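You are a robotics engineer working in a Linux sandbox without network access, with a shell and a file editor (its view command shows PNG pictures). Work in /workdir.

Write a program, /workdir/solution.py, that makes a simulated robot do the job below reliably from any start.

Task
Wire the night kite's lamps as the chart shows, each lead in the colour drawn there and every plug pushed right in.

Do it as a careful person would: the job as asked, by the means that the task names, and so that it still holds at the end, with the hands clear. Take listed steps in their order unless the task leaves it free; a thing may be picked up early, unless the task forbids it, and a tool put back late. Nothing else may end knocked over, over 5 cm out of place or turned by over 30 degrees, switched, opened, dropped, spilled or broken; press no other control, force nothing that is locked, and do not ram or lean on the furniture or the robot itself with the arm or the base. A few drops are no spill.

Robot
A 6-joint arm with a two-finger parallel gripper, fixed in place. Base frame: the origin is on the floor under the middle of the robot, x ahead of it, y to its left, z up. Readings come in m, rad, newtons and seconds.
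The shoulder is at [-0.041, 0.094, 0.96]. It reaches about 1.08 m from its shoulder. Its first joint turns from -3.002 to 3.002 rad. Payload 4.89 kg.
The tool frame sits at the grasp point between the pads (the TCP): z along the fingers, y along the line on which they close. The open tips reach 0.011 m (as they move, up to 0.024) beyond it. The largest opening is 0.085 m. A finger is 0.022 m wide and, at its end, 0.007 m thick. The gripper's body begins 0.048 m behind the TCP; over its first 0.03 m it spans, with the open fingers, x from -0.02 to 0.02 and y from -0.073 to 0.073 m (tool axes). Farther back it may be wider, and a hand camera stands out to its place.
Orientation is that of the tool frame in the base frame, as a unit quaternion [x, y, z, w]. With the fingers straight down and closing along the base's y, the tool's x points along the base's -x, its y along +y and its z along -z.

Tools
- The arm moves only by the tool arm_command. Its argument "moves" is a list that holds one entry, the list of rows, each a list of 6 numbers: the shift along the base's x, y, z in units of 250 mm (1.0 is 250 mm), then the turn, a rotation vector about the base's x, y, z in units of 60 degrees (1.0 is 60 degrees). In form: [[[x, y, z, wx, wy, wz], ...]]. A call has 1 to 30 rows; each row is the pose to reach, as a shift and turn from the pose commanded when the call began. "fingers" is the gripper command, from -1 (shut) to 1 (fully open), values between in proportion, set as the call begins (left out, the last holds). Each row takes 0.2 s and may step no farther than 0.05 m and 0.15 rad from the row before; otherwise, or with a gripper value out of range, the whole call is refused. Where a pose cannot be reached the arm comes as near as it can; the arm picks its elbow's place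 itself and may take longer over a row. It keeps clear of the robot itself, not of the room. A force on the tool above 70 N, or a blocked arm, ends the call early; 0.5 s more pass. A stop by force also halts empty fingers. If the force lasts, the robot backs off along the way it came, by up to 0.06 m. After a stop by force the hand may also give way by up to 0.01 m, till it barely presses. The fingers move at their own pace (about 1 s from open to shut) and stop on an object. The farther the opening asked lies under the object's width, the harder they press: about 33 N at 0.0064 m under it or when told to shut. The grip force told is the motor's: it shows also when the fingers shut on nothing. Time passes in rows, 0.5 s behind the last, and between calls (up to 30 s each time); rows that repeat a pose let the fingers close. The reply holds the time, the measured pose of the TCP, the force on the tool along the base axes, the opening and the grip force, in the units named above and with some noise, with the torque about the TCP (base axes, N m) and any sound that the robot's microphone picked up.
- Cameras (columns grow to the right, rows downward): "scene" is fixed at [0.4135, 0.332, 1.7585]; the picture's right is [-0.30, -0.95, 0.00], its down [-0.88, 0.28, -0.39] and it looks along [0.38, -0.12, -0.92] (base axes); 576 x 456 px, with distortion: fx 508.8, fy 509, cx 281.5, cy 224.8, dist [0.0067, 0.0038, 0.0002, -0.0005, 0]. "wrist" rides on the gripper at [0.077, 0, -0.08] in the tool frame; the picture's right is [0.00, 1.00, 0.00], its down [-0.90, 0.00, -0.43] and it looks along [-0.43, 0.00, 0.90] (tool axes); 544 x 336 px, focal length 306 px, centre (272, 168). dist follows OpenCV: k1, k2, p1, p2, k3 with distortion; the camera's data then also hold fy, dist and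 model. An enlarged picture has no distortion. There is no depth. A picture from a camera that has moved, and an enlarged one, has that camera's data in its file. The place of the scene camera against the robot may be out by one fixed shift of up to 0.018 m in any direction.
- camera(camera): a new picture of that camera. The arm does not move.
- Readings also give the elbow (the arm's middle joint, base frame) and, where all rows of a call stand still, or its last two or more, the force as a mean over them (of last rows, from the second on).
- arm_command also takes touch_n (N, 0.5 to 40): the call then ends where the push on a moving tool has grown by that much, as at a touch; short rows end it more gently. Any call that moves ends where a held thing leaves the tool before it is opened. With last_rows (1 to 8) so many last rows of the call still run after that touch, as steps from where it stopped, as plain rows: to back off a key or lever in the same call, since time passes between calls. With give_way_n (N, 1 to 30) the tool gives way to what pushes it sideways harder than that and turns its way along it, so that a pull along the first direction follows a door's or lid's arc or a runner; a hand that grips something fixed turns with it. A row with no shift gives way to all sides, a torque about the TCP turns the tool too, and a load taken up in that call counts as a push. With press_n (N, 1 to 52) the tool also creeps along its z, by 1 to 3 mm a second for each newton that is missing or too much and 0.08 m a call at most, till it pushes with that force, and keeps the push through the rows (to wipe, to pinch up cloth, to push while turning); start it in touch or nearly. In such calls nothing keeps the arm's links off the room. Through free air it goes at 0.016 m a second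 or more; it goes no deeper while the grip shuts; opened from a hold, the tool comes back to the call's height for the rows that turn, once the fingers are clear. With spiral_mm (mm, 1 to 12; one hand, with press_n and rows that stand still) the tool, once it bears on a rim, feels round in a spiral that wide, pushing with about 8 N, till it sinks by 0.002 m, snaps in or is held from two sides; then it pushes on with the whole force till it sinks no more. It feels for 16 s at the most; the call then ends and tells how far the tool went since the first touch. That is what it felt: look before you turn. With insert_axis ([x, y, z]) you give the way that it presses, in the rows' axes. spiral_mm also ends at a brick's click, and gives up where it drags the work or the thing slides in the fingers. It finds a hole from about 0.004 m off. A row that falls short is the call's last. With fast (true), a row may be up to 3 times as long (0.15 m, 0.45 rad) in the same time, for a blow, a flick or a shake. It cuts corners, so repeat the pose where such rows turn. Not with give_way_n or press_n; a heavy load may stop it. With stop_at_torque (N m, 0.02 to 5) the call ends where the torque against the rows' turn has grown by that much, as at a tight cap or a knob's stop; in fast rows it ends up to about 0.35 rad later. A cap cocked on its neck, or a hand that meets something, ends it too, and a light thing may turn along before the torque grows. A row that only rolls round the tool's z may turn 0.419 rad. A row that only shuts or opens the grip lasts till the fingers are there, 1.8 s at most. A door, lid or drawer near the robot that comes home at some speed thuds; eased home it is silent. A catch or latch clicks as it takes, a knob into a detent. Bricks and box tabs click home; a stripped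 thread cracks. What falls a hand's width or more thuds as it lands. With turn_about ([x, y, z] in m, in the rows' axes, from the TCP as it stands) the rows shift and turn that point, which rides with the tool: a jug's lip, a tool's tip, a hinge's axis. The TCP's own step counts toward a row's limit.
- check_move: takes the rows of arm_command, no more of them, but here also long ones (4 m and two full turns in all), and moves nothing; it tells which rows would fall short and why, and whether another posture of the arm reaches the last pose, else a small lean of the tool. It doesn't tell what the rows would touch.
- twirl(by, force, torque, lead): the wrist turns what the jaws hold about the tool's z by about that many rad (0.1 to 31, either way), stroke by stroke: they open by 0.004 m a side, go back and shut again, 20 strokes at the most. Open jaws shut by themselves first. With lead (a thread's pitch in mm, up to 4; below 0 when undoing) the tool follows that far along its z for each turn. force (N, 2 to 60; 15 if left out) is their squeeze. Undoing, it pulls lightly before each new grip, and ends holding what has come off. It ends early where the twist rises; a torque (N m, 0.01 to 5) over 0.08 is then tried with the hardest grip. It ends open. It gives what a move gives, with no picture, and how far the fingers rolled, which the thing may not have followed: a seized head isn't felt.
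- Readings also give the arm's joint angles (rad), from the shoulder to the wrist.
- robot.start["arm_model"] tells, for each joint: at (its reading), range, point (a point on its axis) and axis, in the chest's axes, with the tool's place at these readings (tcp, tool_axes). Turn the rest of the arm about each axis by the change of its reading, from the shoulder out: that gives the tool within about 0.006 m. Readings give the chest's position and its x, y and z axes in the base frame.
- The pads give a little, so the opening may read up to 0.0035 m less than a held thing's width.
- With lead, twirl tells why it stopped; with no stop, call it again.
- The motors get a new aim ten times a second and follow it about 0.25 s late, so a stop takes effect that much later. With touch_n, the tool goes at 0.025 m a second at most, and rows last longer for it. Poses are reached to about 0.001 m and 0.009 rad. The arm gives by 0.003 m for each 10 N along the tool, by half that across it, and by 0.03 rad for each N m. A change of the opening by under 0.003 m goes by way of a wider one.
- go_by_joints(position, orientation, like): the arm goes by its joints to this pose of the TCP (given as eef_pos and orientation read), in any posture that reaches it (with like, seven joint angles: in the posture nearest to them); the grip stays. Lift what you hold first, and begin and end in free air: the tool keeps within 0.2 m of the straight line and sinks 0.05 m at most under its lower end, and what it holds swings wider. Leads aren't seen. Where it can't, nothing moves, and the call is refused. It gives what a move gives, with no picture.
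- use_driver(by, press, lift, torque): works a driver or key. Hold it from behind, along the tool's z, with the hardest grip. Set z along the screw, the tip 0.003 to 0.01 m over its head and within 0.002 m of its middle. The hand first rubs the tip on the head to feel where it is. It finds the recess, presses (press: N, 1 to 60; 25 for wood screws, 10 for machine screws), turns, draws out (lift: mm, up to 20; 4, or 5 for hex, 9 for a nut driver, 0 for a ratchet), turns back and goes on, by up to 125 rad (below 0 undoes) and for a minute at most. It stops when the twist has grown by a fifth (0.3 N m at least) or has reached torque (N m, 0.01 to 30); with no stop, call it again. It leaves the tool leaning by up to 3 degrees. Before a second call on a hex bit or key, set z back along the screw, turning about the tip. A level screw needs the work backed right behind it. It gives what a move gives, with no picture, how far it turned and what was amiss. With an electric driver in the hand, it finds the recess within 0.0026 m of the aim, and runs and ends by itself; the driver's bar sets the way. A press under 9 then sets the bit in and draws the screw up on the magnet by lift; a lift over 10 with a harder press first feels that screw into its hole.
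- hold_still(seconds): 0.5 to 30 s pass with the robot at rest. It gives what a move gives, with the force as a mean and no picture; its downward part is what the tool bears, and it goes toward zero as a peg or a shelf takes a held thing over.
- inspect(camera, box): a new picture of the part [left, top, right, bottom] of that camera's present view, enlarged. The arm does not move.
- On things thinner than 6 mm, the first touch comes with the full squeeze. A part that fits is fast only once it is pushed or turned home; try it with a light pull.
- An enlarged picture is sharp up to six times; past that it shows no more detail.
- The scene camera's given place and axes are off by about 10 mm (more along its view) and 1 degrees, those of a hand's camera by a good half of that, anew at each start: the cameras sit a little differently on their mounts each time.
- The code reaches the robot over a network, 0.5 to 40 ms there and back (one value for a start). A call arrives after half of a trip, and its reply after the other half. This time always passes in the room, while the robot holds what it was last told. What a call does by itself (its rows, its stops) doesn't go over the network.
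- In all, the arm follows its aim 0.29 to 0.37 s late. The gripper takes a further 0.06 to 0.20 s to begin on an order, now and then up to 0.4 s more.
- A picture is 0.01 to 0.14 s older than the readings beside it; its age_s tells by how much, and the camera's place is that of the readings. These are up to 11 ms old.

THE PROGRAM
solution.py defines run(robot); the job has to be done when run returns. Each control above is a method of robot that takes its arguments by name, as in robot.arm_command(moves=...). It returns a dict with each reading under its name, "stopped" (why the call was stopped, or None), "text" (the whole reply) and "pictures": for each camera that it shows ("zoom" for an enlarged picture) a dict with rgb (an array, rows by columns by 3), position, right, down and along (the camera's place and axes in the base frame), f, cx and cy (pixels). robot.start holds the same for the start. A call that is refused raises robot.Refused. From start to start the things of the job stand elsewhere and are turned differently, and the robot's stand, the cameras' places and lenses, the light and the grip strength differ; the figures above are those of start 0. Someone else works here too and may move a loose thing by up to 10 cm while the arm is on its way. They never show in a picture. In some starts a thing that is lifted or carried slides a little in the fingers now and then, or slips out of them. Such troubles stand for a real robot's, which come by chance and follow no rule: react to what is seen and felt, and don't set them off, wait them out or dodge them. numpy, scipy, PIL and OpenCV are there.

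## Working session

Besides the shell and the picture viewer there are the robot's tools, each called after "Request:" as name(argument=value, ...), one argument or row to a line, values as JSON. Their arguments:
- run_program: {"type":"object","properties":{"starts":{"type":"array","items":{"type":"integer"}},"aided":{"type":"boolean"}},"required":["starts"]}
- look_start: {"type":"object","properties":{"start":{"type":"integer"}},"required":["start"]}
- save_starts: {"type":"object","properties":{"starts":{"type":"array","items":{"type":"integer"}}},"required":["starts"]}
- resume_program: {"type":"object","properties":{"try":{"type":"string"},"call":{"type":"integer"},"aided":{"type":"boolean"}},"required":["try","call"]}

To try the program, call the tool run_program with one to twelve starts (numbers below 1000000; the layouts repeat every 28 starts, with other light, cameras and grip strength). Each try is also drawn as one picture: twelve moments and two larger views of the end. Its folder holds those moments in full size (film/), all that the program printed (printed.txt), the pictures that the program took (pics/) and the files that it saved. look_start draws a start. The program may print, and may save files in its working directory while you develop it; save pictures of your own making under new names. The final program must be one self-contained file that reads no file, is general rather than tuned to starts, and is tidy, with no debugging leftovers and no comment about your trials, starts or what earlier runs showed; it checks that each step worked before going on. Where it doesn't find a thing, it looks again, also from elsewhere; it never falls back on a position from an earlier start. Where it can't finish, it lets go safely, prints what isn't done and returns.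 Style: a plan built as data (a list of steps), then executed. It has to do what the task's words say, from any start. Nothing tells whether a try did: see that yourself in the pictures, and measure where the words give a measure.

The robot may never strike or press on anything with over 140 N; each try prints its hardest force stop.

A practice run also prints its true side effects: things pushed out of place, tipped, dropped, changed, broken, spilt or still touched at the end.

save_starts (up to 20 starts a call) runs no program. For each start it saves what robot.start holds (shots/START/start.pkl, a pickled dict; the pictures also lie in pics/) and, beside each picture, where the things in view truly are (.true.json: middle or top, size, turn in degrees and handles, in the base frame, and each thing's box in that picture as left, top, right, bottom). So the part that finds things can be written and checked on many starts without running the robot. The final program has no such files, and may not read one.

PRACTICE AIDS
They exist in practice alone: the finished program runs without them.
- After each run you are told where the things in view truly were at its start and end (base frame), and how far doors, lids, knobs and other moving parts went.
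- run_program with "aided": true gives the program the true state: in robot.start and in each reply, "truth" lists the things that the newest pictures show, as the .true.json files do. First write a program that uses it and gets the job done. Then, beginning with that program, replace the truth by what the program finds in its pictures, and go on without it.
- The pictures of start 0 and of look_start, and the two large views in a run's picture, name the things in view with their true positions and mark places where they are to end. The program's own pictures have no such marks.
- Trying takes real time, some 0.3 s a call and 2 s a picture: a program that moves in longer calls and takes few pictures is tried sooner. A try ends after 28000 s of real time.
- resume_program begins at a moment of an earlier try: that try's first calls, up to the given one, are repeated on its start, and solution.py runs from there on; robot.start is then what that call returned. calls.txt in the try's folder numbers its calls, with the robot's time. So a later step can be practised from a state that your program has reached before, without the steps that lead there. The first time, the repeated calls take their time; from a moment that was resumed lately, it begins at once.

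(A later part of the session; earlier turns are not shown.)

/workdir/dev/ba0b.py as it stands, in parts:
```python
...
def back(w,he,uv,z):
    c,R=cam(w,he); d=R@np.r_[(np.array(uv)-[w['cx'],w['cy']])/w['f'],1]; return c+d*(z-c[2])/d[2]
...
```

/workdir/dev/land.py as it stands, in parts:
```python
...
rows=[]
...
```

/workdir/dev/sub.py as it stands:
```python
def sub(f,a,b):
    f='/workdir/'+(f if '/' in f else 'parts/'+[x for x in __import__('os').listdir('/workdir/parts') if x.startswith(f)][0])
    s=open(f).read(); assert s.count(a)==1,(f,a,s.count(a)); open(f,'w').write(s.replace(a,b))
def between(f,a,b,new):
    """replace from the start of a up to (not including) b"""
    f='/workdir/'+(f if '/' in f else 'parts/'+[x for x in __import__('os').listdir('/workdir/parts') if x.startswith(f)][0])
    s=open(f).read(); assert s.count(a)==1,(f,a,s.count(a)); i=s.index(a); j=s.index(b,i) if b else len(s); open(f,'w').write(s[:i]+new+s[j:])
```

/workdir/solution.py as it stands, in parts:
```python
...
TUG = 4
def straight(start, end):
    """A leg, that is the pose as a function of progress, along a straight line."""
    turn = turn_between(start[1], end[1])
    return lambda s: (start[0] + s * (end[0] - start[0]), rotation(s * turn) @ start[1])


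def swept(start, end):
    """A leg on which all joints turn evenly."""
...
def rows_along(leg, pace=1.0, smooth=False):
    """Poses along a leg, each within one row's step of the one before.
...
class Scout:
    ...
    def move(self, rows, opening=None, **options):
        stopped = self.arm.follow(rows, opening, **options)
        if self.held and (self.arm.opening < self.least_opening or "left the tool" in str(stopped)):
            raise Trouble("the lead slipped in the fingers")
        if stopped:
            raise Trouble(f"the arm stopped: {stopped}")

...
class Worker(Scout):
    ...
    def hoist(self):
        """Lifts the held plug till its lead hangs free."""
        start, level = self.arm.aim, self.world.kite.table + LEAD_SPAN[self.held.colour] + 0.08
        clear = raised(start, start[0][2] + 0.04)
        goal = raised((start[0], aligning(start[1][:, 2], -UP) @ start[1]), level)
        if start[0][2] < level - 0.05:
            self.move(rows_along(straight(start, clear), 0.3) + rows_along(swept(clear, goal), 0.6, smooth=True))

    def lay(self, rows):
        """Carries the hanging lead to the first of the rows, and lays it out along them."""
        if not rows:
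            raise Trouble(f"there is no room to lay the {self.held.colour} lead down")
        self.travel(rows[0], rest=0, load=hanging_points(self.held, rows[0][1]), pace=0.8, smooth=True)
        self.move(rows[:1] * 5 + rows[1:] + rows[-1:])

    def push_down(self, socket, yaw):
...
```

```bash
cd /workdir
python3 - <<'E'
exec(open('/workdir/dev/sub.py').read())
sub('60', """            self.move(rows_along(straight(start, clear), 0.3) + rows_along(swept(clear, goal), 0.6, smooth=True))
""", """            rows = rows_along(straight(start, clear), 0.3) + rows_along(swept(clear, goal), 0.6, smooth=True)
            self.move(rows, touch_n=TUG)
""")
sub('60', """        self.move(rows[:1] * 5 + rows[1:] + rows[-1:])
""", """        self.move(rows[:1] * 5 + rows[1:] + rows[-1:], touch_n=TUG)
""")
E
cat dev/build.sh; dev/build.sh dev "OPT.update(grips=True)"; python3 -c "import ast;ast.parse(open('solution.py').read())"; wc -l solution.py; cat dev/rep.sh; cat dev/land.py
```

```text
#!/bin/bash
# build.sh            -> final;   build.sh dev ["OPT.update(...)"] -> with debug wrapper
cd /workdir; cat parts/*.py > solution.py
if [ "$1" = dev ]; then python3 - "$2" <<'P'
import sys
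open('solution.py','a').write(open('dev/debug.py').read().replace('#OPT#',sys.argv[1]))
P
fi
python3 -m py_compile solution.py && wc -l solution.py
2001 solution.py
2001 solution.py
#!/bin/bash
# brief report: troubles, odd sounds, slips, landings
for d in /workdir/runs/$1_start*; do echo "== $(basename $d)"; python3 - $d <<'P'
import sys,re
L=open(sys.argv[1]+'/log.txt').read().splitlines(); land=[]; cur=''
for l in L:
    if ' wire (' in l: cur=l.split('wire ')[1].replace("'","")
    m=re.search(r'in hand err \[(.*)\]',l)
    if m and max(abs(float(x)) for x in m[1].split())>2.2: print(l[:100],cur)
    m=re.search(r'el(-?\d+) .*moved along \[(.*?)\] aside \[(.*?)\] daz(-?\d+)',l)
    if m and (abs(float(m[2]))>25 or abs(float(m[3]))>25 or abs(int(m[4]))>45): print(l[:150],cur)
    m=re.search(r'rise (\S+)',l)
    if l.startswith('!!'): print(l[:150],cur)
    elif 'heard=' in l and not re.search('heard=snap None',l) or 'unplug' in l or 'grasp_standing' in l or l.startswith('END') or 'unseen' in l or (m and abs(float(m[1]))>.9) or 'Error' in l or 'put_back' in l: print(l[:190])
print('relocations',sum('put_aside' in l for l in L))
P
done
import glob,re,sys
rows=[]
for f in sorted(sum([glob.glob(f'/workdir/runs/{p}_*/log.txt') for p in sys.argv[1:]],[])):
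    L=open(f).read().splitlines(); cur=lay=None
    for i,l in enumerate(L):
        m=re.search(r"wire \('(\w+)'",l)
        if m: cur=m[1]
        m=re.search(r'layout (.*) yaw(\S+) way(\S+)',l)
        if m: lay=m.groups()
        m=re.search(r'landed \[(.*)\]',l)
        if m:
            nx=next((x for x in L[i+1:] if 'look_closely' in x),'')
            k=re.search(r'el(\S+) .*along \[(.*?)\] aside \[(.*?)\] daz(\S+)',nx)
            v=[float(x) for x in m[1].split()]
            rows.append((cur,lay[0],int(lay[1])-int(lay[2]),f"{f.split('/')[-2][4:]} way{lay[2]} land {v if abs(v[0])<200 else '?'} -> "+(' '.join(k.groups()) if k else 'LOST')))
for r in sorted(rows):
    if r[0] in('white','green'): print(*r)
print([r[3].split('->')[1] for r in rows if r[0] in('red','yellow')])
```

Request:
run_program(
  starts=[39,42,46,49,23,79,56,57,58,59,60,61],
  aided=true,
)

```text
start 39: the program ran to its end; ended at 941 s after 331 calls; force stops 0; side effects: none; picture: runs/026_start39/film.png
truly, at the start (base frame, m): red lead middle [0.764, -0.126, 0.742]; red plug middle [0.767, -0.054, 0.746], turned 120.0 degrees; red plug middle [0.807, -0.068, 0.746], turned 70.0 degrees; yellow lead middle [0.568, 0.624, 0.742]; yellow plug middle [0.519, 0.565, 0.746], turned -8.0 degrees; yellow plug middle [0.558, 0.549, 0.746], turned 138.0 degrees; white lead middle [0.621, -0.076, 0.742]; white plug middle [0.574, -0.016, 0.746], turned -161.0 degrees; white plug middle [0.611, 0.005, 0.746], turned 48.0 degrees; white lead middle [0.685, 0.496, 0.742]; white plug middle [0.685, 0.418, 0.746], turned 52.0 degrees; white plug middle [0.725, 0.428, 0.746], turned -180.0 degrees; green lead middle [0.695, -0.177, 0.742]; green plug middle [0.652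, -0.127, 0.746], turned -165.0 degrees; green plug middle [0.69, -0.111, 0.746], turned 45.0 degrees; green lead middle [0.724, 0.622, 0.742]
truly, at the end (base frame, m): red lead middle [0.592, 0.278, 0.8]; red plug middle [0.631, 0.278, 0.775], turned 50.0 degrees; red plug middle [0.551, 0.23, 0.775], turned -38.0 degrees; yellow lead middle [0.689, 0.192, 0.794]; yellow plug middle [0.719, 0.241, 0.775], turned 83.0 degrees; yellow plug middle [0.631, 0.182, 0.775], turned -51.0 degrees; white lead middle [0.612, 0.215, 0.812]; white plug middle [0.574, 0.156, 0.775], turned 82.0 degrees; white plug middle [0.631, 0.214, 0.775], turned 78.0 degrees; white lead middle [0.584, 0.288, 0.792]; white plug middle [0.631, 0.246, 0.775], turned -109.0 degrees; white plug middle [0.574, 0.304, 0.775], turned 140.0 degrees; green lead middle [0.576, 0.381, 0.829]; green plug middle [0.545, 0.402, 0.775], turned 17.0 degrees; green plug middle [0.574, 0.356, 0.775], turned -20.0 degrees; green lead middle [0.549, 0.09, 0.827]
Trouble with the green lead from left OUT to left tip IN: the grasp missed: the fingers shut to 0.1 mm
All leads are wired as the chart shows.

start 42: the program ran to its end; ended at 1217 s after 434 calls; force stops 0; side effects: none; picture: runs/026_start42/film.png
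truly, at the start (base frame, m): red lead middle [0.79, -0.112, 0.742]; red plug middle [0.764, -0.045, 0.746], turned 144.0 degrees; red plug middle [0.806, -0.042, 0.746], turned 95.0 degrees; yellow lead middle [0.786, 0.448, 0.743]; yellow plug middle [0.79, 0.396, 0.746], turned 168.0 degrees; yellow plug middle [0.831, 0.389, 0.746], turned 168.0 degrees; white lead middle [0.731, -0.212, 0.742]; white plug middle [0.669, -0.164, 0.746], turned -159.0 degrees; white plug middle [0.702, -0.139, 0.746], turned 77.0 degrees; white lead middle [0.873, 0.592, 0.742]; white plug middle [0.856, 0.515, 0.746], turned 42.0 degrees; white plug middle [0.898, 0.517, 0.746], turned 167.0 degrees; green lead middle [0.911, -0.126, 0.742]; green plug middle [0.892, -0.062, 0.746], turned 159.0 degrees; green plug middle [0.934, -0.063, 0.746], turned 23.0 degrees; green lead middle [0.783, 0.554, 0.742]
truly, at the end (base frame, m): red lead middle [0.749, 0.218, 0.831]; red plug middle [0.781, 0.228, 0.775], turned 20.0 degrees; red plug middle [0.701, 0.18, 0.775], turned -40.0 degrees; yellow lead middle [0.82, 0.178, 0.786]; yellow plug middle [0.869, 0.191, 0.775], turned -108.0 degrees; yellow plug middle [0.781, 0.132, 0.775], turned -66.0 degrees; white lead middle [0.782, 0.243, 0.798]; white plug middle [0.781, 0.196, 0.775], turned 68.0 degrees; white plug middle [0.724, 0.254, 0.775], turned -107.0 degrees; white lead middle [0.749, 0.169, 0.829]; white plug middle [0.724, 0.106, 0.775], turned -135.0 degrees; white plug middle [0.781, 0.164, 0.775], turned -113.0 degrees; green lead middle [0.73, 0.036, 0.811]; green plug middle [0.724, 0.054, 0.775], turned 10.0 degrees; green plug middle [0.694, 0.007, 0.776], turned 38.0 degrees; green lead middle [0.691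, 0.328, 0.809]
Trouble with the yellow lead from C to nose IN: the yellow lead's second plug can't be grasped
Trouble with the yellow lead from C to nose IN: the yellow lead's second plug can't be grasped
Trouble with the green lead from right OUT to right tip IN: the green lead's second plug can't be grasped
Trouble with the green lead from right OUT to right tip IN: the green lead's second plug can't be grasped
Trouble with the green lead from right OUT to right tip IN: the grasp missed: the fingers shut to 0.3 mm
All leads are wired as the chart shows.

start 46: the program ran to its end; ended at 1004 s after 346 calls; force stops 0; side effects: none; picture: runs/026_start46/film.png
truly, at the start (base frame, m): red lead middle [0.713, -0.041, 0.742]; red plug middle [0.697, 0.029, 0.746], turned 136.0 degrees; red plug middle [0.739, 0.026, 0.746], turned 86.0 degrees; yellow lead middle [0.614, 0.521, 0.742]; yellow plug middle [0.618, 0.451, 0.746], turned 15.0 degrees; yellow plug middle [0.66, 0.457, 0.746], turned 83.0 degrees; white lead middle [0.488, -0.13, 0.742]; white plug middle [0.479, -0.052, 0.746], turned 156.0 degrees; white plug middle [0.52, -0.058, 0.746], turned 32.0 degrees; white lead middle [0.824, 0.597, 0.742]; white plug middle [0.805, 0.52, 0.746], turned 41.0 degrees; white plug middle [0.847, 0.521, 0.746], turned 166.0 degrees; green lead middle [0.609, -0.064, 0.742]; green plug middle [0.604, 0.003, 0.746], turned 146.0 degrees; green plug middle [0.645, -0.008, 0.746], turned 10.0 degrees; green lead middle [0.671, 0.612, 0.742]
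truly, at the end (base frame, m): red lead middle [0.599, 0.269, 0.83]; red plug middle [0.631, 0.278, 0.775], turned 16.0 degrees; red plug middle [0.551, 0.23, 0.775], turned -39.0 degrees; yellow lead middle [0.691, 0.193, 0.797]; yellow plug middle [0.719, 0.241, 0.775], turned 93.0 degrees; yellow plug middle [0.631, 0.182, 0.775], turned -41.0 degrees; white lead middle [0.609, 0.293, 0.784]; white plug middle [0.574, 0.304, 0.775], turned -40.0 degrees; white plug middle [0.631, 0.246, 0.775], turned 69.0 degrees; white lead middle [0.597, 0.221, 0.817]; white plug middle [0.574, 0.156, 0.775], turned -156.0 degrees; white plug middle [0.631, 0.214, 0.775], turned -107.0 degrees; green lead middle [0.587, 0.378, 0.821]; green plug middle [0.574, 0.356, 0.775], turned -11.0 degrees; green plug middle [0.545, 0.402, 0.775], turned -84.0 degrees; green lead middle [0.55, 0.091, 0.827]
Trouble with the red lead from POWER to BATTERY: the grasp missed: the fingers shut to 2.1 mm
All leads are wired as the chart shows.

start 49: the program ran to its end; ended at 901 s after 313 calls; force stops 0; side effects: none; picture: runs/026_start49/film.png
truly, at the start (base frame, m): red lead middle [0.638, -0.073, 0.742]; red plug middle [0.611, -0.005, 0.746], turned 162.0 degrees; red plug middle [0.653, -0.006, 0.746], turned 27.0 degrees; yellow lead middle [0.521, 0.589, 0.742]; yellow plug middle [0.495, 0.518, 0.746], turned 11.0 degrees; yellow plug middle [0.537, 0.515, 0.746], turned 157.0 degrees; white lead middle [0.534, -0.072, 0.742]; white plug middle [0.523, 0.006, 0.746], turned 157.0 degrees; white plug middle [0.564, 0.001, 0.746], turned 33.0 degrees; white lead middle [0.68, 0.506, 0.742]; white plug middle [0.628, 0.447, 0.746], turned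 13.0 degrees; white plug middle [0.665, 0.428, 0.746], turned 138.0 degrees; green lead middle [0.595, -0.183, 0.742]; green plug middle [0.584, -0.117, 0.746], turned 153.0 degrees; green plug middle [0.626, -0.124, 0.746], turned -1.0 degrees; green lead middle [0.655, 0.608, 0.742]
truly, at the end (base frame, m): red lead middle [0.551, 0.25, 0.794]; red plug middle [0.501, 0.23, 0.775], turned 25.0 degrees; red plug middle [0.581, 0.278, 0.775], turned 50.0 degrees; yellow lead middle [0.64, 0.193, 0.796]; yellow plug middle [0.669, 0.242, 0.776], turned 89.0 degrees; yellow plug middle [0.581, 0.182, 0.775], turned -47.0 degrees; white lead middle [0.541, 0.271, 0.782]; white plug middle [0.524, 0.304, 0.775], turned -41.0 degrees; white plug middle [0.581, 0.246, 0.775], turned 71.0 degrees; white lead middle [0.554, 0.221, 0.813]; white plug middle [0.581, 0.214, 0.775], turned -106.0 degrees; white plug middle [0.524, 0.156, 0.775], turned -86.0 degrees; green lead middle [0.537, 0.378, 0.819]; green plug middle [0.524, 0.356, 0.775], turned -12.0 degrees; green plug middle [0.495, 0.402, 0.775], turned -89.0 degrees; green lead middle [0.497, 0.091, 0.825]
All leads are wired as the chart shows.

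start 23: the program ran to its end; ended at 1253 s after 432 calls; force stops 0; side effects: none; picture: runs/026_start23/film.png
truly, at the start (base frame, m): red lead middle [0.715, -0.006, 0.742]; red plug middle [0.69, 0.062, 0.746], turned 143.0 degrees; red plug middle [0.732, 0.064, 0.746], turned 93.0 degrees; yellow lead middle [0.561, 0.628, 0.742]; yellow plug middle [0.506, 0.574, 0.746], turned -15.0 degrees; yellow plug middle [0.543, 0.554, 0.746], turned 131.0 degrees; white lead middle [0.505, -0.08, 0.742]; white plug middle [0.48, -0.005, 0.746], turned 168.0 degrees; white plug middle [0.522, -0.003, 0.746], turned 44.0 degrees; white lead middle [0.78, 0.617, 0.742]; white plug middle [0.749, 0.545, 0.747], turned -78.0 degrees; white plug middle [0.79, 0.538, 0.746], turned 153.0 degrees; green lead middle [0.637, 0.001, 0.742]; green plug middle [0.593, 0.051, 0.746], turned -176.0 degrees; green plug middle [0.631, 0.068, 0.746], turned 48.0 degrees; green lead middle [0.752, 0.536, 0.742]
truly, at the end (base frame, m): red lead middle [0.596, 0.328, 0.808]; red plug middle [0.631, 0.328, 0.775], turned 49.0 degrees; red plug middle [0.55, 0.28, 0.776], turned -24.0 degrees; yellow lead middle [0.689, 0.242, 0.795]; yellow plug middle [0.719, 0.291, 0.775], turned 92.0 degrees; yellow plug middle [0.631, 0.232, 0.775], turned -49.0 degrees; white lead middle [0.61, 0.344, 0.784]; white plug middle [0.574, 0.354, 0.775], turned -31.0 degrees; white plug middle [0.631, 0.296, 0.775], turned 64.0 degrees; white lead middle [0.594, 0.273, 0.805]; white plug middle [0.631, 0.264, 0.775], turned -92.0 degrees; white plug middle [0.575, 0.206, 0.775], turned -52.0 degrees; green lead middle [0.543, 0.423, 0.82]; green plug middle [0.545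, 0.451, 0.775], turned 121.0 degrees; green plug middle [0.574, 0.406, 0.775], turned -6.0 degrees; green lead middle [0.584, 0.127, 0.816]
Trouble with the green lead from left OUT to left tip IN: the grasp missed: the fingers shut to 0.0 mm
Trouble with the green lead from left OUT to left tip IN: the green lead's second plug can't be grasped
Trouble with the green lead from left OUT to left tip IN: the grasp missed: the fingers shut to 0.6 mm
Trouble with the green lead from left OUT to left tip IN: the green lead's second plug can't be grasped
All leads are wired as the chart shows.

start 79: the program ran to its end; ended at 1263 s after 417 calls; force stops 0; side effects: none; picture: runs/026_start79/film.png
truly, at the start (base frame, m): red lead middle [0.715, -0.006, 0.742]; red plug middle [0.69, 0.062, 0.746], turned 143.0 degrees; red plug middle [0.732, 0.064, 0.746], turned 93.0 degrees; yellow lead middle [0.561, 0.628, 0.742]; yellow plug middle [0.506, 0.574, 0.746], turned -15.0 degrees; yellow plug middle [0.543, 0.554, 0.746], turned 131.0 degrees; white lead middle [0.505, -0.08, 0.742]; white plug middle [0.48, -0.005, 0.746], turned 168.0 degrees; white plug middle [0.522, -0.003, 0.746], turned 44.0 degrees; white lead middle [0.78, 0.617, 0.742]; white plug middle [0.749, 0.545, 0.747], turned -78.0 degrees; white plug middle [0.79, 0.538, 0.746], turned 153.0 degrees; green lead middle [0.637, 0.001, 0.742]; green plug middle [0.593, 0.051, 0.746], turned -176.0 degrees; green plug middle [0.631, 0.068, 0.746], turned 48.0 degrees; green lead middle [0.752, 0.536, 0.742]
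truly, at the end (base frame, m): red lead middle [0.593, 0.325, 0.795]; red plug middle [0.631, 0.328, 0.775], turned 49.0 degrees; red plug middle [0.551, 0.28, 0.775], turned -37.0 degrees; yellow lead middle [0.687, 0.244, 0.79]; yellow plug middle [0.719, 0.291, 0.775], turned 81.0 degrees; yellow plug middle [0.631, 0.232, 0.775], turned -48.0 degrees; white lead middle [0.58, 0.326, 0.794]; white plug middle [0.574, 0.354, 0.775], turned -65.0 degrees; white plug middle [0.631, 0.296, 0.775], turned 69.0 degrees; white lead middle [0.602, 0.268, 0.831]; white plug middle [0.574, 0.206, 0.775], turned -141.0 degrees; white plug middle [0.631, 0.264, 0.775], turned -110.0 degrees; green lead middle [0.578, 0.439, 0.825]; green plug middle [0.545, 0.452, 0.775], turned -83.0 degrees; green plug middle [0.574, 0.406, 0.775], turned -6.0 degrees; green lead middle [0.541, 0.139, 0.808]
Trouble with the white lead from A to left IN: the plug did not go into left IN
Trouble with the green lead from left OUT to left tip IN: the grasp missed: the fingers shut to 0.0 mm
Trouble with the green lead from left OUT to left tip IN: the green lead's second plug can't be grasped
All leads are wired as the chart shows.

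start 56: the program ran to its end; ended at 1094 s after 368 calls; force stops 0; side effects: none; picture: runs/026_start56/film.png
truly, at the start (base frame, m): red lead middle [0.894, 0.061, 0.742]; red plug middle [0.875, 0.13, 0.746], turned 138.0 degrees; red plug middle [0.917, 0.129, 0.746], turned 75.0 degrees; yellow lead middle [0.754, 0.607, 0.742]; yellow plug middle [0.769, 0.544, 0.746], turned 19.0 degrees; yellow plug middle [0.81, 0.551, 0.746], turned -178.0 degrees; white lead middle [0.739, -0.027, 0.742]; white plug middle [0.686, 0.032, 0.746], turned -169.0 degrees; white plug middle [0.724, 0.05, 0.746], turned 67.0 degrees; white lead middle [0.858, 0.628, 0.742]; white plug middle [0.883, 0.553, 0.746], turned 73.0 degrees; white plug middle [0.918, 0.576, 0.746], turned -162.0 degrees; green lead middle [0.819, 0.006, 0.742]; green plug middle [0.81, 0.072, 0.746], turned 150.0 degrees; green plug middle [0.851, 0.064, 0.746], turned 14.0 degrees; green lead middle [0.745, 0.717, 0.742]
truly, at the end (base frame, m): red lead middle [0.764, 0.367, 0.812]; red plug middle [0.782, 0.377, 0.776], turned 11.0 degrees; red plug middle [0.701, 0.33, 0.775], turned -39.0 degrees; yellow lead middle [0.818, 0.338, 0.795]; yellow plug middle [0.87, 0.341, 0.776], turned -103.0 degrees; yellow plug middle [0.781, 0.282, 0.775], turned -59.0 degrees; white lead middle [0.762, 0.396, 0.779]; white plug middle [0.724, 0.404, 0.775], turned -39.0 degrees; white plug middle [0.782, 0.345, 0.776], turned 69.0 degrees; white lead middle [0.753, 0.322, 0.817]; white plug middle [0.724, 0.256, 0.775], turned -134.0 degrees; white plug middle [0.781, 0.314, 0.775], turned -114.0 degrees; green lead middle [0.735, 0.478, 0.817]; green plug middle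 [0.724, 0.456, 0.775], turned -21.0 degrees; green plug middle [0.695, 0.502, 0.775], turned -116.0 degrees; green lead middle [0.708, 0.185, 0.79]
Trouble with the yellow lead from C to nose IN: the fingers met something on their way to a lead
All leads are wired as the chart shows.

start 57: the program ran to its end; ended at 994 s after 337 calls; force stops 0; side effects: none; picture: runs/026_start57/film.png
truly, at the start (base frame, m): red lead middle [0.612, 0.109, 0.742]; red plug middle [0.59, 0.177, 0.746], turned 141.0 degrees; red plug middle [0.632, 0.178, 0.746], turned 77.0 degrees; yellow lead middle [0.473, 0.793, 0.742]; yellow plug middle [0.485, 0.717, 0.746], turned 40.0 degrees; yellow plug middle [0.523, 0.735, 0.746], turned -174.0 degrees; white lead middle [0.493, -0.056, 0.742]; white plug middle [0.481, 0.022, 0.746], turned 157.0 degrees; white plug middle [0.523, 0.017, 0.746], turned 33.0 degrees; white lead middle [0.719, 0.746, 0.742]; white plug middle [0.732, 0.668, 0.746], turned 65.0 degrees; white plug middle [0.77, 0.686, 0.746], turned -170.0 degrees; green lead middle [0.567, -0.023, 0.742]; green plug middle [0.561, 0.044, 0.746], turned 147.0 degrees; green plug middle [0.601, 0.034, 0.746], turned 11.0 degrees; green lead middle [0.594, 0.738, 0.742]
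truly, at the end (base frame, m): red lead middle [0.545, 0.429, 0.808]; red plug middle [0.581, 0.428, 0.775], turned 38.0 degrees; red plug middle [0.501, 0.38, 0.775], turned -45.0 degrees; yellow lead middle [0.64, 0.343, 0.793]; yellow plug middle [0.669, 0.391, 0.775], turned 85.0 degrees; yellow plug middle [0.581, 0.332, 0.775], turned -64.0 degrees; white lead middle [0.583, 0.446, 0.814]; white plug middle [0.581, 0.396, 0.775], turned 69.0 degrees; white plug middle [0.524, 0.454, 0.775], turned -98.0 degrees; white lead middle [0.55, 0.369, 0.83]; white plug middle [0.524, 0.306, 0.775], turned -144.0 degrees; white plug middle [0.581, 0.364, 0.775], turned -113.0 degrees; green lead middle [0.537, 0.529, 0.817]; green plug middle [0.525, 0.506, 0.776], turned -24.0 degrees; green plug middle [0.495, 0.552, 0.775], turned -114.0 degrees; green lead middle [0.534, 0.232, 0.818]
All leads are wired as the chart shows.

start 58: the program ran to its end; ended at 1117 s after 396 calls; force stops 0; side effects: none; picture: runs/026_start58/film.png
truly, at the start (base frame, m): red lead middle [0.788, 0.024, 0.742]; red plug middle [0.746, 0.082, 0.746], turned 158.0 degrees; red plug middle [0.786, 0.096, 0.746], turned 109.0 degrees; yellow lead middle [0.63, 0.607, 0.742]; yellow plug middle [0.582, 0.552, 0.746], turned -22.0 degrees; yellow plug middle [0.617, 0.53, 0.746], turned 138.0 degrees; white lead middle [0.537, -0.056, 0.742]; white plug middle [0.522, 0.021, 0.746], turned 161.0 degrees; white plug middle [0.563, 0.018, 0.746], turned 37.0 degrees; white lead middle [0.788, 0.645, 0.742]; white plug middle [0.781, 0.567, 0.746], turned 50.0 degrees; white plug middle [0.822, 0.574, 0.746], turned 175.0 degrees; green lead middle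 [0.664, -0.079, 0.742]; green plug middle [0.658, -0.013, 0.746], turned 147.0 degrees; green plug middle [0.699, -0.022, 0.746], turned 11.0 degrees; green lead middle [0.714, 0.682, 0.742]
truly, at the end (base frame, m): red lead middle [0.6, 0.371, 0.793]; red plug middle [0.632, 0.378, 0.776], turned 24.0 degrees; red plug middle [0.551, 0.33, 0.775], turned -46.0 degrees; yellow lead middle [0.655, 0.333, 0.813]; yellow plug middle [0.631, 0.282, 0.775], turned -116.0 degrees; yellow plug middle [0.719, 0.342, 0.775], turned 100.0 degrees; white lead middle [0.607, 0.393, 0.79]; white plug middle [0.574, 0.404, 0.775], turned -22.0 degrees; white plug middle [0.631, 0.346, 0.775], turned 71.0 degrees; white lead middle [0.59, 0.323, 0.796]; white plug middle [0.574, 0.256, 0.775], turned -128.0 degrees; white plug middle [0.631, 0.314, 0.775], turned -116.0 degrees; green lead middle [0.581, 0.468, 0.82]; green plug middle [0.574, 0.456, 0.775], turned -21.0 degrees; green plug middle [0.545, 0.502, 0.775], turned -99.0 degrees; green lead middle [0.583, 0.187, 0.821]
All leads are wired as the chart shows.

start 59: the program ran to its end; ended at 1190 s after 408 calls; force stops 0; side effects: none; picture: runs/026_start59/film.png
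truly, at the start (base frame, m): red lead middle [0.761, 0.08, 0.742]; red plug middle [0.718, 0.138, 0.746], turned 160.0 degrees; red plug middle [0.757, 0.152, 0.746], turned 110.0 degrees; yellow lead middle [0.732, 0.615, 0.742]; yellow plug middle [0.675, 0.563, 0.746], turned -17.0 degrees; yellow plug middle [0.711, 0.541, 0.746], turned 129.0 degrees; white lead middle [0.546, -0.072, 0.742]; white plug middle [0.554, 0.006, 0.746], turned 144.0 degrees; white plug middle [0.593, -0.009, 0.746], turned 20.0 degrees; white lead middle [0.794, 0.687, 0.742]; white plug middle [0.787, 0.608, 0.746], turned 50.0 degrees; white plug middle [0.829, 0.616, 0.746], turned 175.0 degrees; green lead middle [0.706, -0.017, 0.742]; green plug middle [0.662, 0.033, 0.746], turned -177.0 degrees; green plug middle [0.701, 0.05, 0.746], turned 47.0 degrees; green lead middle [0.689, 0.744, 0.742]
truly, at the end (base frame, m): red lead middle [0.648, 0.37, 0.829]; red plug middle [0.681, 0.378, 0.775], turned 19.0 degrees; red plug middle [0.601, 0.33, 0.775], turned -42.0 degrees; yellow lead middle [0.733, 0.295, 0.79]; yellow plug middle [0.769, 0.341, 0.775], turned 105.0 degrees; yellow plug middle [0.681, 0.282, 0.775], turned 10.0 degrees; white lead middle [0.66, 0.393, 0.783]; white plug middle [0.624, 0.404, 0.775], turned -40.0 degrees; white plug middle [0.681, 0.346, 0.775], turned 69.0 degrees; white lead middle [0.648, 0.322, 0.816]; white plug middle [0.624, 0.257, 0.776], turned 173.0 degrees; white plug middle [0.681, 0.314, 0.775], turned -114.0 degrees; green lead middle [0.597, 0.467, 0.816]; green plug middle [0.595, 0.502, 0.775], turned 140.0 degrees; green plug middle [0.624, 0.456, 0.775], turned -10.0 degrees; green lead middle [0.609, 0.185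, 0.791]
Trouble with the green lead from left OUT to left tip IN: the grasp missed: the fingers shut to 0.1 mm
Trouble with the green lead from left OUT to left tip IN: the green lead's second plug can't be grasped
All leads are wired as the chart shows.

start 60: the program ran to its end; ended at 979 s after 357 calls; force stops 0; side effects: none; picture: runs/026_start60/film.png
truly, at the start (base frame, m): red lead middle [0.85, -0.195, 0.742]; red plug middle [0.8, -0.143, 0.746], turned -161.0 degrees; red plug middle [0.838, -0.125, 0.746], turned 54.0 degrees; yellow lead middle [0.64, 0.591, 0.742]; yellow plug middle [0.618, 0.518, 0.746], turned 14.0 degrees; yellow plug middle [0.66, 0.518, 0.746], turned 160.0 degrees; white lead middle [0.641, -0.092, 0.742]; white plug middle [0.604, -0.021, 0.746], turned 180.0 degrees; white plug middle [0.646, -0.014, 0.746], turned 161.0 degrees; white lead middle [0.823, 0.506, 0.742]; white plug middle [0.833, 0.428, 0.746], turned 75.0 degrees; white plug middle [0.872, 0.444, 0.746], turned -174.0 degrees; green lead middle [0.774, -0.116, 0.742]; green plug middle [0.756, -0.054, 0.746], turned 172.0 degrees; green plug middle [0.798, -0.051, 0.746], turned 18.0 degrees; green lead middle [0.854, 0.579, 0.742]
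truly, at the end (base frame, m): red lead middle [0.693, 0.268, 0.789]; red plug middle [0.731, 0.278, 0.775], turned 52.0 degrees; red plug middle [0.651, 0.23, 0.775], turned -34.0 degrees; yellow lead middle [0.787, 0.195, 0.79]; yellow plug middle [0.819, 0.241, 0.775], turned 89.0 degrees; yellow plug middle [0.731, 0.182, 0.775], turned -47.0 degrees; white lead middle [0.688, 0.271, 0.794]; white plug middle [0.674, 0.304, 0.775], turned -34.0 degrees; white plug middle [0.731, 0.246, 0.775], turned 70.0 degrees; white lead middle [0.7, 0.205, 0.802]; white plug middle [0.731, 0.214, 0.775], turned -110.0 degrees; white plug middle [0.673, 0.156, 0.775], turned -156.0 degrees; green lead middle [0.684, 0.373, 0.818]; green plug middle [0.674, 0.356, 0.775], turned -20.0 degrees; green plug middle [0.645, 0.402, 0.775], turned -116.0 degrees; green lead middle [0.678, 0.078, 0.827]
Trouble with the green lead from right OUT to right tip IN: the green lead's second plug can't be grasped
Trouble with the green lead from right OUT to right tip IN: the green lead's second plug can't be grasped
Trouble with the green lead from right OUT to right tip IN: the grasp missed: the fingers shut to 0.1 mm
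All leads are wired as the chart shows.

start 61: the program ran to its end; ended at 917 s after 318 calls; force stops 0; side effects: none; picture: runs/026_start61/film.png
truly, at the start (base frame, m): red lead middle [0.746, -0.224, 0.742]; red plug middle [0.721, -0.156, 0.746], turned 171.0 degrees; red plug middle [0.763, -0.154, 0.746], turned 80.0 degrees; yellow lead middle [0.598, 0.487, 0.742]; yellow plug middle [0.575, 0.414, 0.746], turned 13.0 degrees; yellow plug middle [0.617, 0.413, 0.746], turned 159.0 degrees; white lead middle [0.579, -0.17, 0.742]; white plug middle [0.525, -0.112, 0.746], turned -168.0 degrees; white plug middle [0.563, -0.092, 0.746], turned 68.0 degrees; white lead middle [0.873, 0.525, 0.742]; white plug middle [0.829, 0.459, 0.746], turned 21.0 degrees; white plug middle [0.868, 0.446, 0.746], turned 146.0 degrees; green lead middle [0.703, -0.118, 0.742]; green plug middle [0.699, -0.052, 0.746], turned 155.0 degrees; green plug middle [0.74, -0.061, 0.746], turned 5.0 degrees; green lead middle [0.729, 0.497, 0.742]
truly, at the end (base frame, m): red lead middle [0.6, 0.219, 0.83]; red plug middle [0.631, 0.228, 0.775], turned 18.0 degrees; red plug middle [0.552, 0.18, 0.776], turned -40.0 degrees; yellow lead middle [0.69, 0.142, 0.796]; yellow plug middle [0.719, 0.191, 0.775], turned 90.0 degrees; yellow plug middle [0.631, 0.132, 0.775], turned -47.0 degrees; white lead middle [0.61, 0.243, 0.783]; white plug middle [0.574, 0.254, 0.775], turned -41.0 degrees; white plug middle [0.631, 0.196, 0.775], turned 69.0 degrees; white lead middle [0.597, 0.17, 0.821]; white plug middle [0.574, 0.106, 0.775], turned -155.0 degrees; white plug middle [0.631, 0.164, 0.775], turned -107.0 degrees; green lead middle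 [0.586, 0.327, 0.816]; green plug middle [0.575, 0.306, 0.776], turned -23.0 degrees; green plug middle [0.545, 0.352, 0.775], turned -123.0 degrees; green lead middle [0.582, 0.034, 0.826]
All leads are wired as the chart shows.
```

```bash
cd /workdir && cp -r parts parts_old/v026 && dev/rep.sh 026 | cut -c1-175; python3 dev/land.py 026 | cut -c1-130
```

```text
== 026_start23
   #93 in hand err [-0.9 -0.1 3.7] (white, A, left IN)
   #154 in hand err [-0.2 -1.5 4.0] (white, B, right IN)
   #179 in hand err [-0.5 0.3 3.8] (yellow, C, nose IN)
!! #226 look_closely: the green plug is not where it was expected (green, left OUT, left tip IN)
!! #242 pick: the grasp missed: the fingers shut to 0.0 mm (green, left OUT, left tip IN)
!! #255 plug_second_end: the green lead's second plug can't be grasped (green, left OUT, left tip IN)
#259 t787 r1173 unplug left OUT
#259 t787 r1173 grasp_standing ('left OUT',)
      #264 heard=pop None F=[0.3, 0.4, 0.8] w=0.0128 
!! #276 look_closely: the green plug is not where it was expected (green, left OUT, left tip IN)
!! #291 pick: the grasp missed: the fingers shut to 0.6 mm (green, left OUT, left tip IN)
!! #304 plug_second_end: the green lead's second plug can't be grasped (green, left OUT, left tip IN)
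#308 t908 r1336 unplug left OUT
#308 t908 r1336 grasp_standing ('left OUT',)
      #313 heard=pop None F=[-0.1, 1.0, 0.3] w=0.0129 
   #396 look_closely -> green [-27.0 -211.4 6.5] az-95 el-0 m0.90 err [-0.8 -0.4 -0.6] moved along [-64.0] aside [-28.1] daz-42 (green, right OUT, right tip IN)
   #421 look_at_seat -> BATTERY rise 1.0 err [0.9 -0.1 -0.6]
END real 1671 in calls 1107 sim 1252.4 plugged 12 troubles 6
relocations 2
== 026_start39
   #45 look_closely -> red [7.9 190.7 8.2] az109 el-7 m0.91 err [0.2 -0.6 -0.1] moved along [-27.3] aside [-8.0] daz19 (red, POWER, BATTERY)
   #94 in hand err [-0.4 -0.4 3.1] (white, A, left IN)
   #159 in hand err [-0.5 0.3 3.3] (yellow, C, nose IN)
   #211 look_closely -> green [4.7 145.8 11.5] az86 el-22 m0.91 err [-0.0 -0.5 0.2] moved along [-92.4] aside [-29.7] daz41 (green, left OUT, left tip IN)
!! #216 pick: the grasp missed: the fingers shut to 0.1 mm (green, left OUT, left tip IN)
END real 1286 in calls 848 sim 941.1 plugged 12 troubles 1
relocations 1
== 026_start42
   #184 in hand err [0.2 -0.3 4.0] (yellow, C, nose IN)
   #192 look_closely -> yellow [120.3 -139.2 6.5] az-137 el0 m0.88 err [0.1 -0.4 -0.6] moved along [-32.8] aside [32.0] daz-47 (yellow, C, nose IN)
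!! #192 plug_second_end: the yellow lead's second plug can't be grasped (yellow, C, nose IN)
!! #205 plug_second_end: the yellow lead's second plug can't be grasped (yellow, C, nose IN)
#209 t624 r863 unplug nose IN
#209 t624 r863 grasp_standing ('nose IN',)
      #214 heard=pop None F=[0.2, -0.7, -0.6] w=0.0126 
   #227 look_closely -> yellow [70.2 153.6 6.5] az42 el0 m0.88 err [-0.3 -0.5 -0.6] moved along [-40.3] aside [17.5] daz-48 (yellow, C, nose IN)
      #262 heard=None row 9: touch F=[-0.3, -0.3, -3.7] w=0.013 
      #263 heard=snap stopped in row 3: it sank and bears again, or is held from two sides; the commanded pose i F=[0.6, -0.1, 1.2] w=0.013 [-0.0005, 0.0008, -0.0058]
!! #270 look_closely: the green plug is not where it was expected (green, left OUT, left tip IN)
      #293 heard=None row 7: touch F=[0.5, 0.2, 3.1] w=0.0127 
      #294 heard=snap stopped in row 3: it sank and bears again, or is held from two sides; the commanded pose i F=[1.2, -0.9, 2.4] w=0.0127 [-0.0015, 0.0, -0.0114]
   #331 look_closely -> green [14.4 -137.0 11.2] az-79 el-24 m0.92 err [0.1 0.0 0.1] moved along [-86.6] aside [34.6] daz-42 (green, right OUT, right tip IN)
!! #331 plug_second_end: the green lead's second plug can't be grasped (green, right OUT, right tip IN)
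!! #344 plug_second_end: the green lead's second plug can't be grasped (green, right OUT, right tip IN)
#348 t1032 r1402 unplug right OUT
#348 t1032 r1402 grasp_standing ('right OUT',)
      #353 heard=pop None F=[0.2, 0.0, 0.1] w=0.013 
!! #365 look_closely: the green plug is not where it was expected (green, right OUT, right tip IN)
!! #380 pick: the grasp missed: the fingers shut to 0.3 mm (green, right OUT, right tip IN)
END real 1593 in calls 1148 sim 1216.9 plugged 12 troubles 7
relocations 1
== 026_start46
   #44 look_closely -> red [93.6 158.7 6.5] az73 el0 m0.90 err [-0.2 -0.3 -0.8] moved along [-25.1] aside [-6.9] daz21 (red, POWER, BATTERY)
!! #50 pick: the grasp missed: the fingers shut to 2.1 mm (red, POWER, BATTERY)
   #112 in hand err [0.1 -0.3 3.4] (white, A, left IN)
   #313 look_closely -> green [77.7 -197.6 11.7] az-62 el-28 m0.92 err ? moved along [0.5] aside [25.1] daz-25 (green, right OUT, right tip IN)
END real 1381 in calls 927 sim 1003.8 plugged 12 troubles 1
relocations 2
== 026_start49
   #93 in hand err [-1.2 -0.7 3.5] (white, A, left IN)
   #133 in hand err [0.6 0.5 4.0] (white, B, right IN)
      #216 heard=None row 10 touch F=[0.7, 0.0, -3.2] w=0.013 
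      #217 heard=snap stopped in row 3: it sank and bears again, or is held from two sides; the commanded pose i F=[-0.1, 0.7, 0.3] w=0.013 [-0.0005, 0.0007, -0.0061]
   #270 look_closely -> green [78.2 -174.2 11.9] az-60 el-28 m0.91 err [0.1 -0.4 -0.4] moved along [-8.8] aside [25.8] daz-30 (green, right OUT, right tip IN)
END real 1252 in calls 844 sim 900.7 plugged 12 troubles 0
relocations 1
== 026_start56
   #94 in hand err [-0.4 -0.6 3.6] (white, A, left IN)
   #154 look_closely -> white [119.0 142.4 12.5] az80 el-24 m0.90 err [-0.0 0.4 0.1] moved along [-1.9] aside [27.9] daz35 (white, B, right IN)
   #187 in hand err [0.5 0.1 3.0] (yellow, C, nose IN)
      #188 heard=None row 8: touch F=[0.2, -0.4, 2.0] w=0.0132 
      #189 heard=snap stopped in row 3: it sank and bears again, or is held from two sides; the commanded pose i F=[0.4, -0.6, 0.4] w=0.0127 [0.0012, -0.0005, -0.0092]
   #200 look_closely -> yellow [172.2 145.5 6.5] az10 el-0 m0.93 err [0.2 -0.4 -0.9] moved along [-48.5] aside [-84.2] daz-80 (yellow, C, nose IN)
!! #204 pick: the fingers met something on their way to a lead (yellow, C, nose IN)
   #226 in hand err [1.1 0.5 4.2] (yellow, C, nose IN)
   #259 look_closely -> green [22.3 199.7 6.5] az84 el-0 m0.90 err [0.3 0.7 -0.9] moved along [-43.2] aside [-18.0] daz32 (green, left OUT, left tip IN)
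   #327 look_closely -> green [97.6 -160.1 11.6] az10 el-26 m0.93 err ? moved along [5.9] aside [27.7] daz32 (green, right OUT, right tip IN)
      #336 heard=None row 9: touch F=[0.8, 0.7, 2.3] w=0.0132 
      #337 heard=snap stopped in row 3: it sank and bears again, or is held from two sides; the commanded pose i F=[2.7, 0.4, -0.5] w=0.013 [-0.001, -0.0017, -0.0096]
END real 1484 in calls 970 sim 1093.9 plugged 12 troubles 1
relocations 2
== 026_start57
   #179 in hand err [0.1 0.1 3.9] (yellow, C, nose IN)
   #227 look_closely -> green [34.4 197.9 6.5] az77 el-0 m0.90 err [0.6 -0.0 -0.5] moved along [-34.5] aside [-13.8] daz32 (green, left OUT, left tip IN)
   #290 look_closely -> green [44.2 -175.7 6.5] az-57 el-0 m0.84 err ? moved along [-37.5] aside [7.5] daz-27 (green, right OUT, right tip IN)
END real 1400 in calls 956 sim 994.0 plugged 12 troubles 0
relocations 2
== 026_start58
   #44 look_closely -> red [64.3 177.4 6.5] az87 el0 m0.91 err [-0.4 -0.4 -0.7] moved along [-25.8] aside [-9.5] daz20 (red, POWER, BATTERY)
   #251 look_closely -> green [52.8 182.0 8.2] az64 el-8 m0.91 err [0.1 0.1 -0.0] moved along [-26.9] aside [-6.1] daz34 (green, left OUT, left tip IN)
   #259 in hand err [-0.1 -1.2 2.9] (green, left OUT, left tip IN)
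   #313 look_closely -> green [46.8 -163.7 11.8] az-70 el-27 m0.90 err ? moved along [-41.3] aside [19.5] daz-40 (green, right OUT, right tip IN)
   #349 look_at_seat -> right IN rise 2.9 err [1.0 0.8 -4.7]
#349 t1059 r1412 grasp_standing ('right IN', np.float64(0.0029000000000000033))
      #354 heard=None row 6: touch F=[0.5, -0.2, 1.0] w=0.0129 
END real 1476 in calls 1018 sim 1116.8 plugged 12 troubles 0
relocations 3
== 026_start59
   #93 in hand err [0.1 0.4 2.3] (white, A, left IN)
!! #251 look_closely: the green plug is not where it was expected (green, left OUT, left tip IN)
!! #266 pick: the grasp missed: the fingers shut to 0.1 mm (green, left OUT, left tip IN)
!! #279 plug_second_end: the green lead's second plug can't be grasped (green, left OUT, left tip IN)
#283 t861 r1168 unplug left OUT
#283 t861 r1168 grasp_standing ('left OUT',)
      #288 heard=pop None F=[0.5, 0.4, 0.3] w=0.013 
   #371 look_closely -> green [92.9 -178.5 11.5] az-2 el-26 m0.93 err ? moved along [6.2] aside [29.2] daz28 (green, right OUT, right tip IN)
END real 1532 in calls 1052 sim 1190.0 plugged 12 troubles 3
relocations 3
== 026_start60
   #134 in hand err [1.4 -0.1 2.3] (white, B, right IN)
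   #254 look_closely -> green [13.8 -137.4 11.9] az-72 el-24 m0.92 err ? moved along [-86.9] aside [34.0] daz-34 (green, right OUT, right tip IN)
!! #254 plug_second_end: the green lead's second plug can't be grasped (green, right OUT, right tip IN)
!! #267 plug_second_end: the green lead's second plug can't be grasped (green, right OUT, right tip IN)
#271 t795 r1067 unplug right OUT
#271 t795 r1067 grasp_standing ('right OUT',)
      #276 heard=pop None F=[0.8, -0.1, 0.0] w=0.0127 
!! #288 look_closely: the green plug is not where it was expected (green, right OUT, right tip IN)
!! #304 pick: the grasp missed: the fingers shut to 0.1 mm (green, right OUT, right tip IN)
END real 1308 in calls 886 sim 979.4 plugged 12 troubles 4
relocations 0
== 026_start61
   #93 in hand err [-0.5 -0.4 4.1] (white, A, left IN)
      #94 heard=None row 7: touch F=[-0.2, -0.7, 3.1] w=0.0128 
      #95 heard=snap stopped in row 3: it sank and bears again, or is held from two sides; the commanded pose i F=[2.1, 0.0, 2.3] w=0.0128 [-0.0019, -0.0004, -0.0095]
   #234 look_closely -> green [12.1 200.7 6.5] az86 el0 m0.90 err [-0.4 -0.7 -0.3] moved along [-50.9] aside [-23.1] daz26 (green, left OUT, left tip IN)
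   #242 in hand err [-1.1 -0.4 2.7] (green, left OUT, left tip IN)
      #243 heard=None row 7: touch F=[-0.4, -0.2, 0.6] w=0.0131 
      #244 heard=snap stopped in row 3: it sank and bears again, or is held from two sides; the commanded pose i F=[0.9, -0.8, 0.9] w=0.0129 [-0.0015, 0.0002, -0.0103]
   #296 look_at_seat -> right tip IN rise -1.4 err ?
   #310 look_at_seat -> left OUT rise -1.0 err [0.1 -0.0 -0.3]
END real 1283 in calls 892 sim 916.8 plugged 12 troubles 0
relocations 1
== 026_start79
   #93 in hand err [0.3 -0.6 3.2] (white, A, left IN)
      #94 heard=None row 10 touch F=[1.3, 0.3, 1.4] w=0.0129 
      #95 heard=None None F=[3.0, 1.2, 8.3] w=0.0129 [0.0003, 0.0012, -0.0037]
!! #95 push_home: the plug did not go into left IN (white, A, left IN)
#96 t307 r460 put_back 
   #206 in hand err [-0.3 -0.9 3.9] (yellow, C, nose IN)
!! #253 look_closely: the green plug is not where it was expected (green, left OUT, left tip IN)
!! #268 pick: the grasp missed: the fingers shut to 0.0 mm (green, left OUT, left tip IN)
!! #281 plug_second_end: the green lead's second plug can't be grasped (green, left OUT, left tip IN)
#285 t889 r1245 unplug left OUT
#285 t889 r1245 grasp_standing ('left OUT',)
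      #290 heard=pop None F=[0.1, -0.4, 0.2] w=0.0129 
END real 1629 in calls 1108 sim 1263.4 plugged 12 troubles 4
relocations 2
green left OUT -92 start23 way82 land [-115.8, -52.3, 3.6] -> LOST
green left OUT -80 start61 way60 land [-50.1, -23.0, 0.3] -> y -50.9 -23.1 26
green left OUT -73 start23 way53 land [-94.2, -33.2, 4.6] -> LOST
green left OUT -73 start56 way53 land [-44.0, -18.2, 0.9] -> y -43.2 -18.0 32
green left OUT -70 start59 way60 land [-100.6, -41.7, 4.4] -> LOST
green left OUT -70 start79 way60 land [-102.2, -43.0, 4.7] -> LOST
green left OUT -65 start39 way45 land [-92.0, -29.3, 4.7] -> y -92.4 -29.7 41
green left OUT -65 start42 way45 land ? -> LOST
green left OUT -65 start57 way45 land [-34.9, -13.4, 0.5] -> y -34.5 -13.8 32
green left OUT -63 start46 way53 land [-20.0, 8.0, 5.8] -> y -20.4 8.4 38
green left OUT -63 start49 way53 land [-23.8, 9.9, 5.8] -> y -23.8 9.4 39
green left OUT -50 start58 way30 land [-27.0, -6.1, 1.7] -> y -26.9 -6.1 34
green left OUT -50 start59 way30 land [-8.1, -22.0, 5.4] -> y -8.2 -21.7 29
green left OUT -20 start23 way0 land [-15.7, -10.0, 5.6] -> y -15.2 -10.1 36
green left OUT -20 start60 way0 land [-14.3, 6.0, 1.3] -> y -13.6 5.8 37
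green left OUT -20 start79 way0 land [1.1, -3.1, 5.7] -> y 2.1 -2.9 -25
green right OUT 43 start56 way-23 land ? -> y 5.9 27.7 32
green right OUT 43 start79 way-23 land ? -> y -6.3 25.0 -37
green right OUT 50 start57 way-30 land ? -> y -37.5 7.5 -27
green right OUT 58 start39 way-38 land ? -> y 1.6 24.2 -24
green right OUT 58 start42 way-38 land [-86.7, 34.5, 4.6] -> y -86.6 34.6 -42
green right OUT 58 start46 way-38 land ? -> y 0.5 25.1 -25
green right OUT 58 start60 way-38 land ? -> y -86.9 34.0 -34
green right OUT 58 start61 way-38 land ? -> y -24.9 0.6 -38
green right OUT 60 start58 way-30 land ? -> y -41.3 19.5 -40
green right OUT 60 start59 way-30 land ? -> y 6.2 29.2 28
green right OUT 70 start49 way-30 land ? -> y -8.8 25.8 -30
green right OUT 73 start23 way-53 land ? -> y -64.0 -28.1 -42
green right OUT 78 start42 way-68 land [-105.2, 42.3, 4.6] -> LOST
green right OUT 78 start60 way-68 land ? -> LOST
white A -12 start60 way82 land [2.7, -14.8, 1.3] -> y 3.0 -15.0 -10
white A 17 start57 way53 land [-9.3, 3.8, 0.5] -> y -8.6 4.2 10
white A 17 start59 way53 land [-11.8, -11.0, 0.4] -> y -11.4 -10.9 -10
white A 25 start42 way45 land [-6.5, 3.6, 0.6] -> y -6.1 3.9 7
white A 25 start56 way45 land [-14.9, -4.9, 0.9] -> y -14.4 -6.1 -14
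white A 25 start58 way45 land [-9.7, -10.1, 0.7] -> y -9.8 -9.9 -14
white A 25 start61 way45 land [-8.6, -6.5, 0.3] -> y -8.6 -7.0 -14
white A 32 start23 way38 land [-17.8, -8.5, 0.6] -> y -18.1 -8.7 -19
white A 32 start39 way38 land [-15.1, 3.7, 0.7] -> y -15.1 3.4 -17
white A 32 start46 way38 land [-11.9, -5.4, 0.8] -> y -11.5 -5.2 -15
white A 32 start49 way38 land [-12.4, -11.1, 0.8] -> y -11.9 -11.8 -24
white A 32 start79 way38 land [-12.1, -5.1, 0.7] -> y -11.6 -5.0 -15
white B 17 start59 way53 land [-4.0, 10.1, 1.4] -> y -4.8 10.6 30
white B 17 start60 way53 land [-6.6, -3.0, 1.3] -> y -5.7 -3.1 -16
white B 25 start42 way45 land [-2.9, 15.6, 5.6] -> y -2.9 16.4 28
white B 25 start56 way45 land [-2.2, 27.6, 5.9] -> y -1.9 27.9 35
white B 32 start58 way38 land [7.8, 19.9, 4.7] -> y 7.2 20.2 15
white B 35 start57 way45 land [4.1, 1.5, 5.5] -> y 4.0 1.9 8
white B 35 start61 way45 land [5.0, 16.7, 3.3] -> y 5.1 16.1 22
white B 42 start23 way38 land [-6.3, 6.6, 1.6] -> y -5.8 6.4 -27
white B 42 start39 way38 land [-16.4, -2.9, 0.7] -> y -16.4 -3.3 -15
white B 42 start46 way38 land [15.2, 21.7, 2.8] -> y 15.2 21.8 17
white B 42 start49 way38 land [-17.0, 7.5, 0.8] -> y -16.9 7.1 -17
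white B 42 start79 way38 land [1.4, 7.2, 3.7] -> y 1.3 7.5 17
[' y -6.4 9.5 24', ' y 1.8 -3.5 -14', ' y -27.3 -8.0 19', ' y 6.0 -11.0 -15', ' y -17.0 0.8 25', ' y -32.8 32.0 -47', ' y -40.3 17
```

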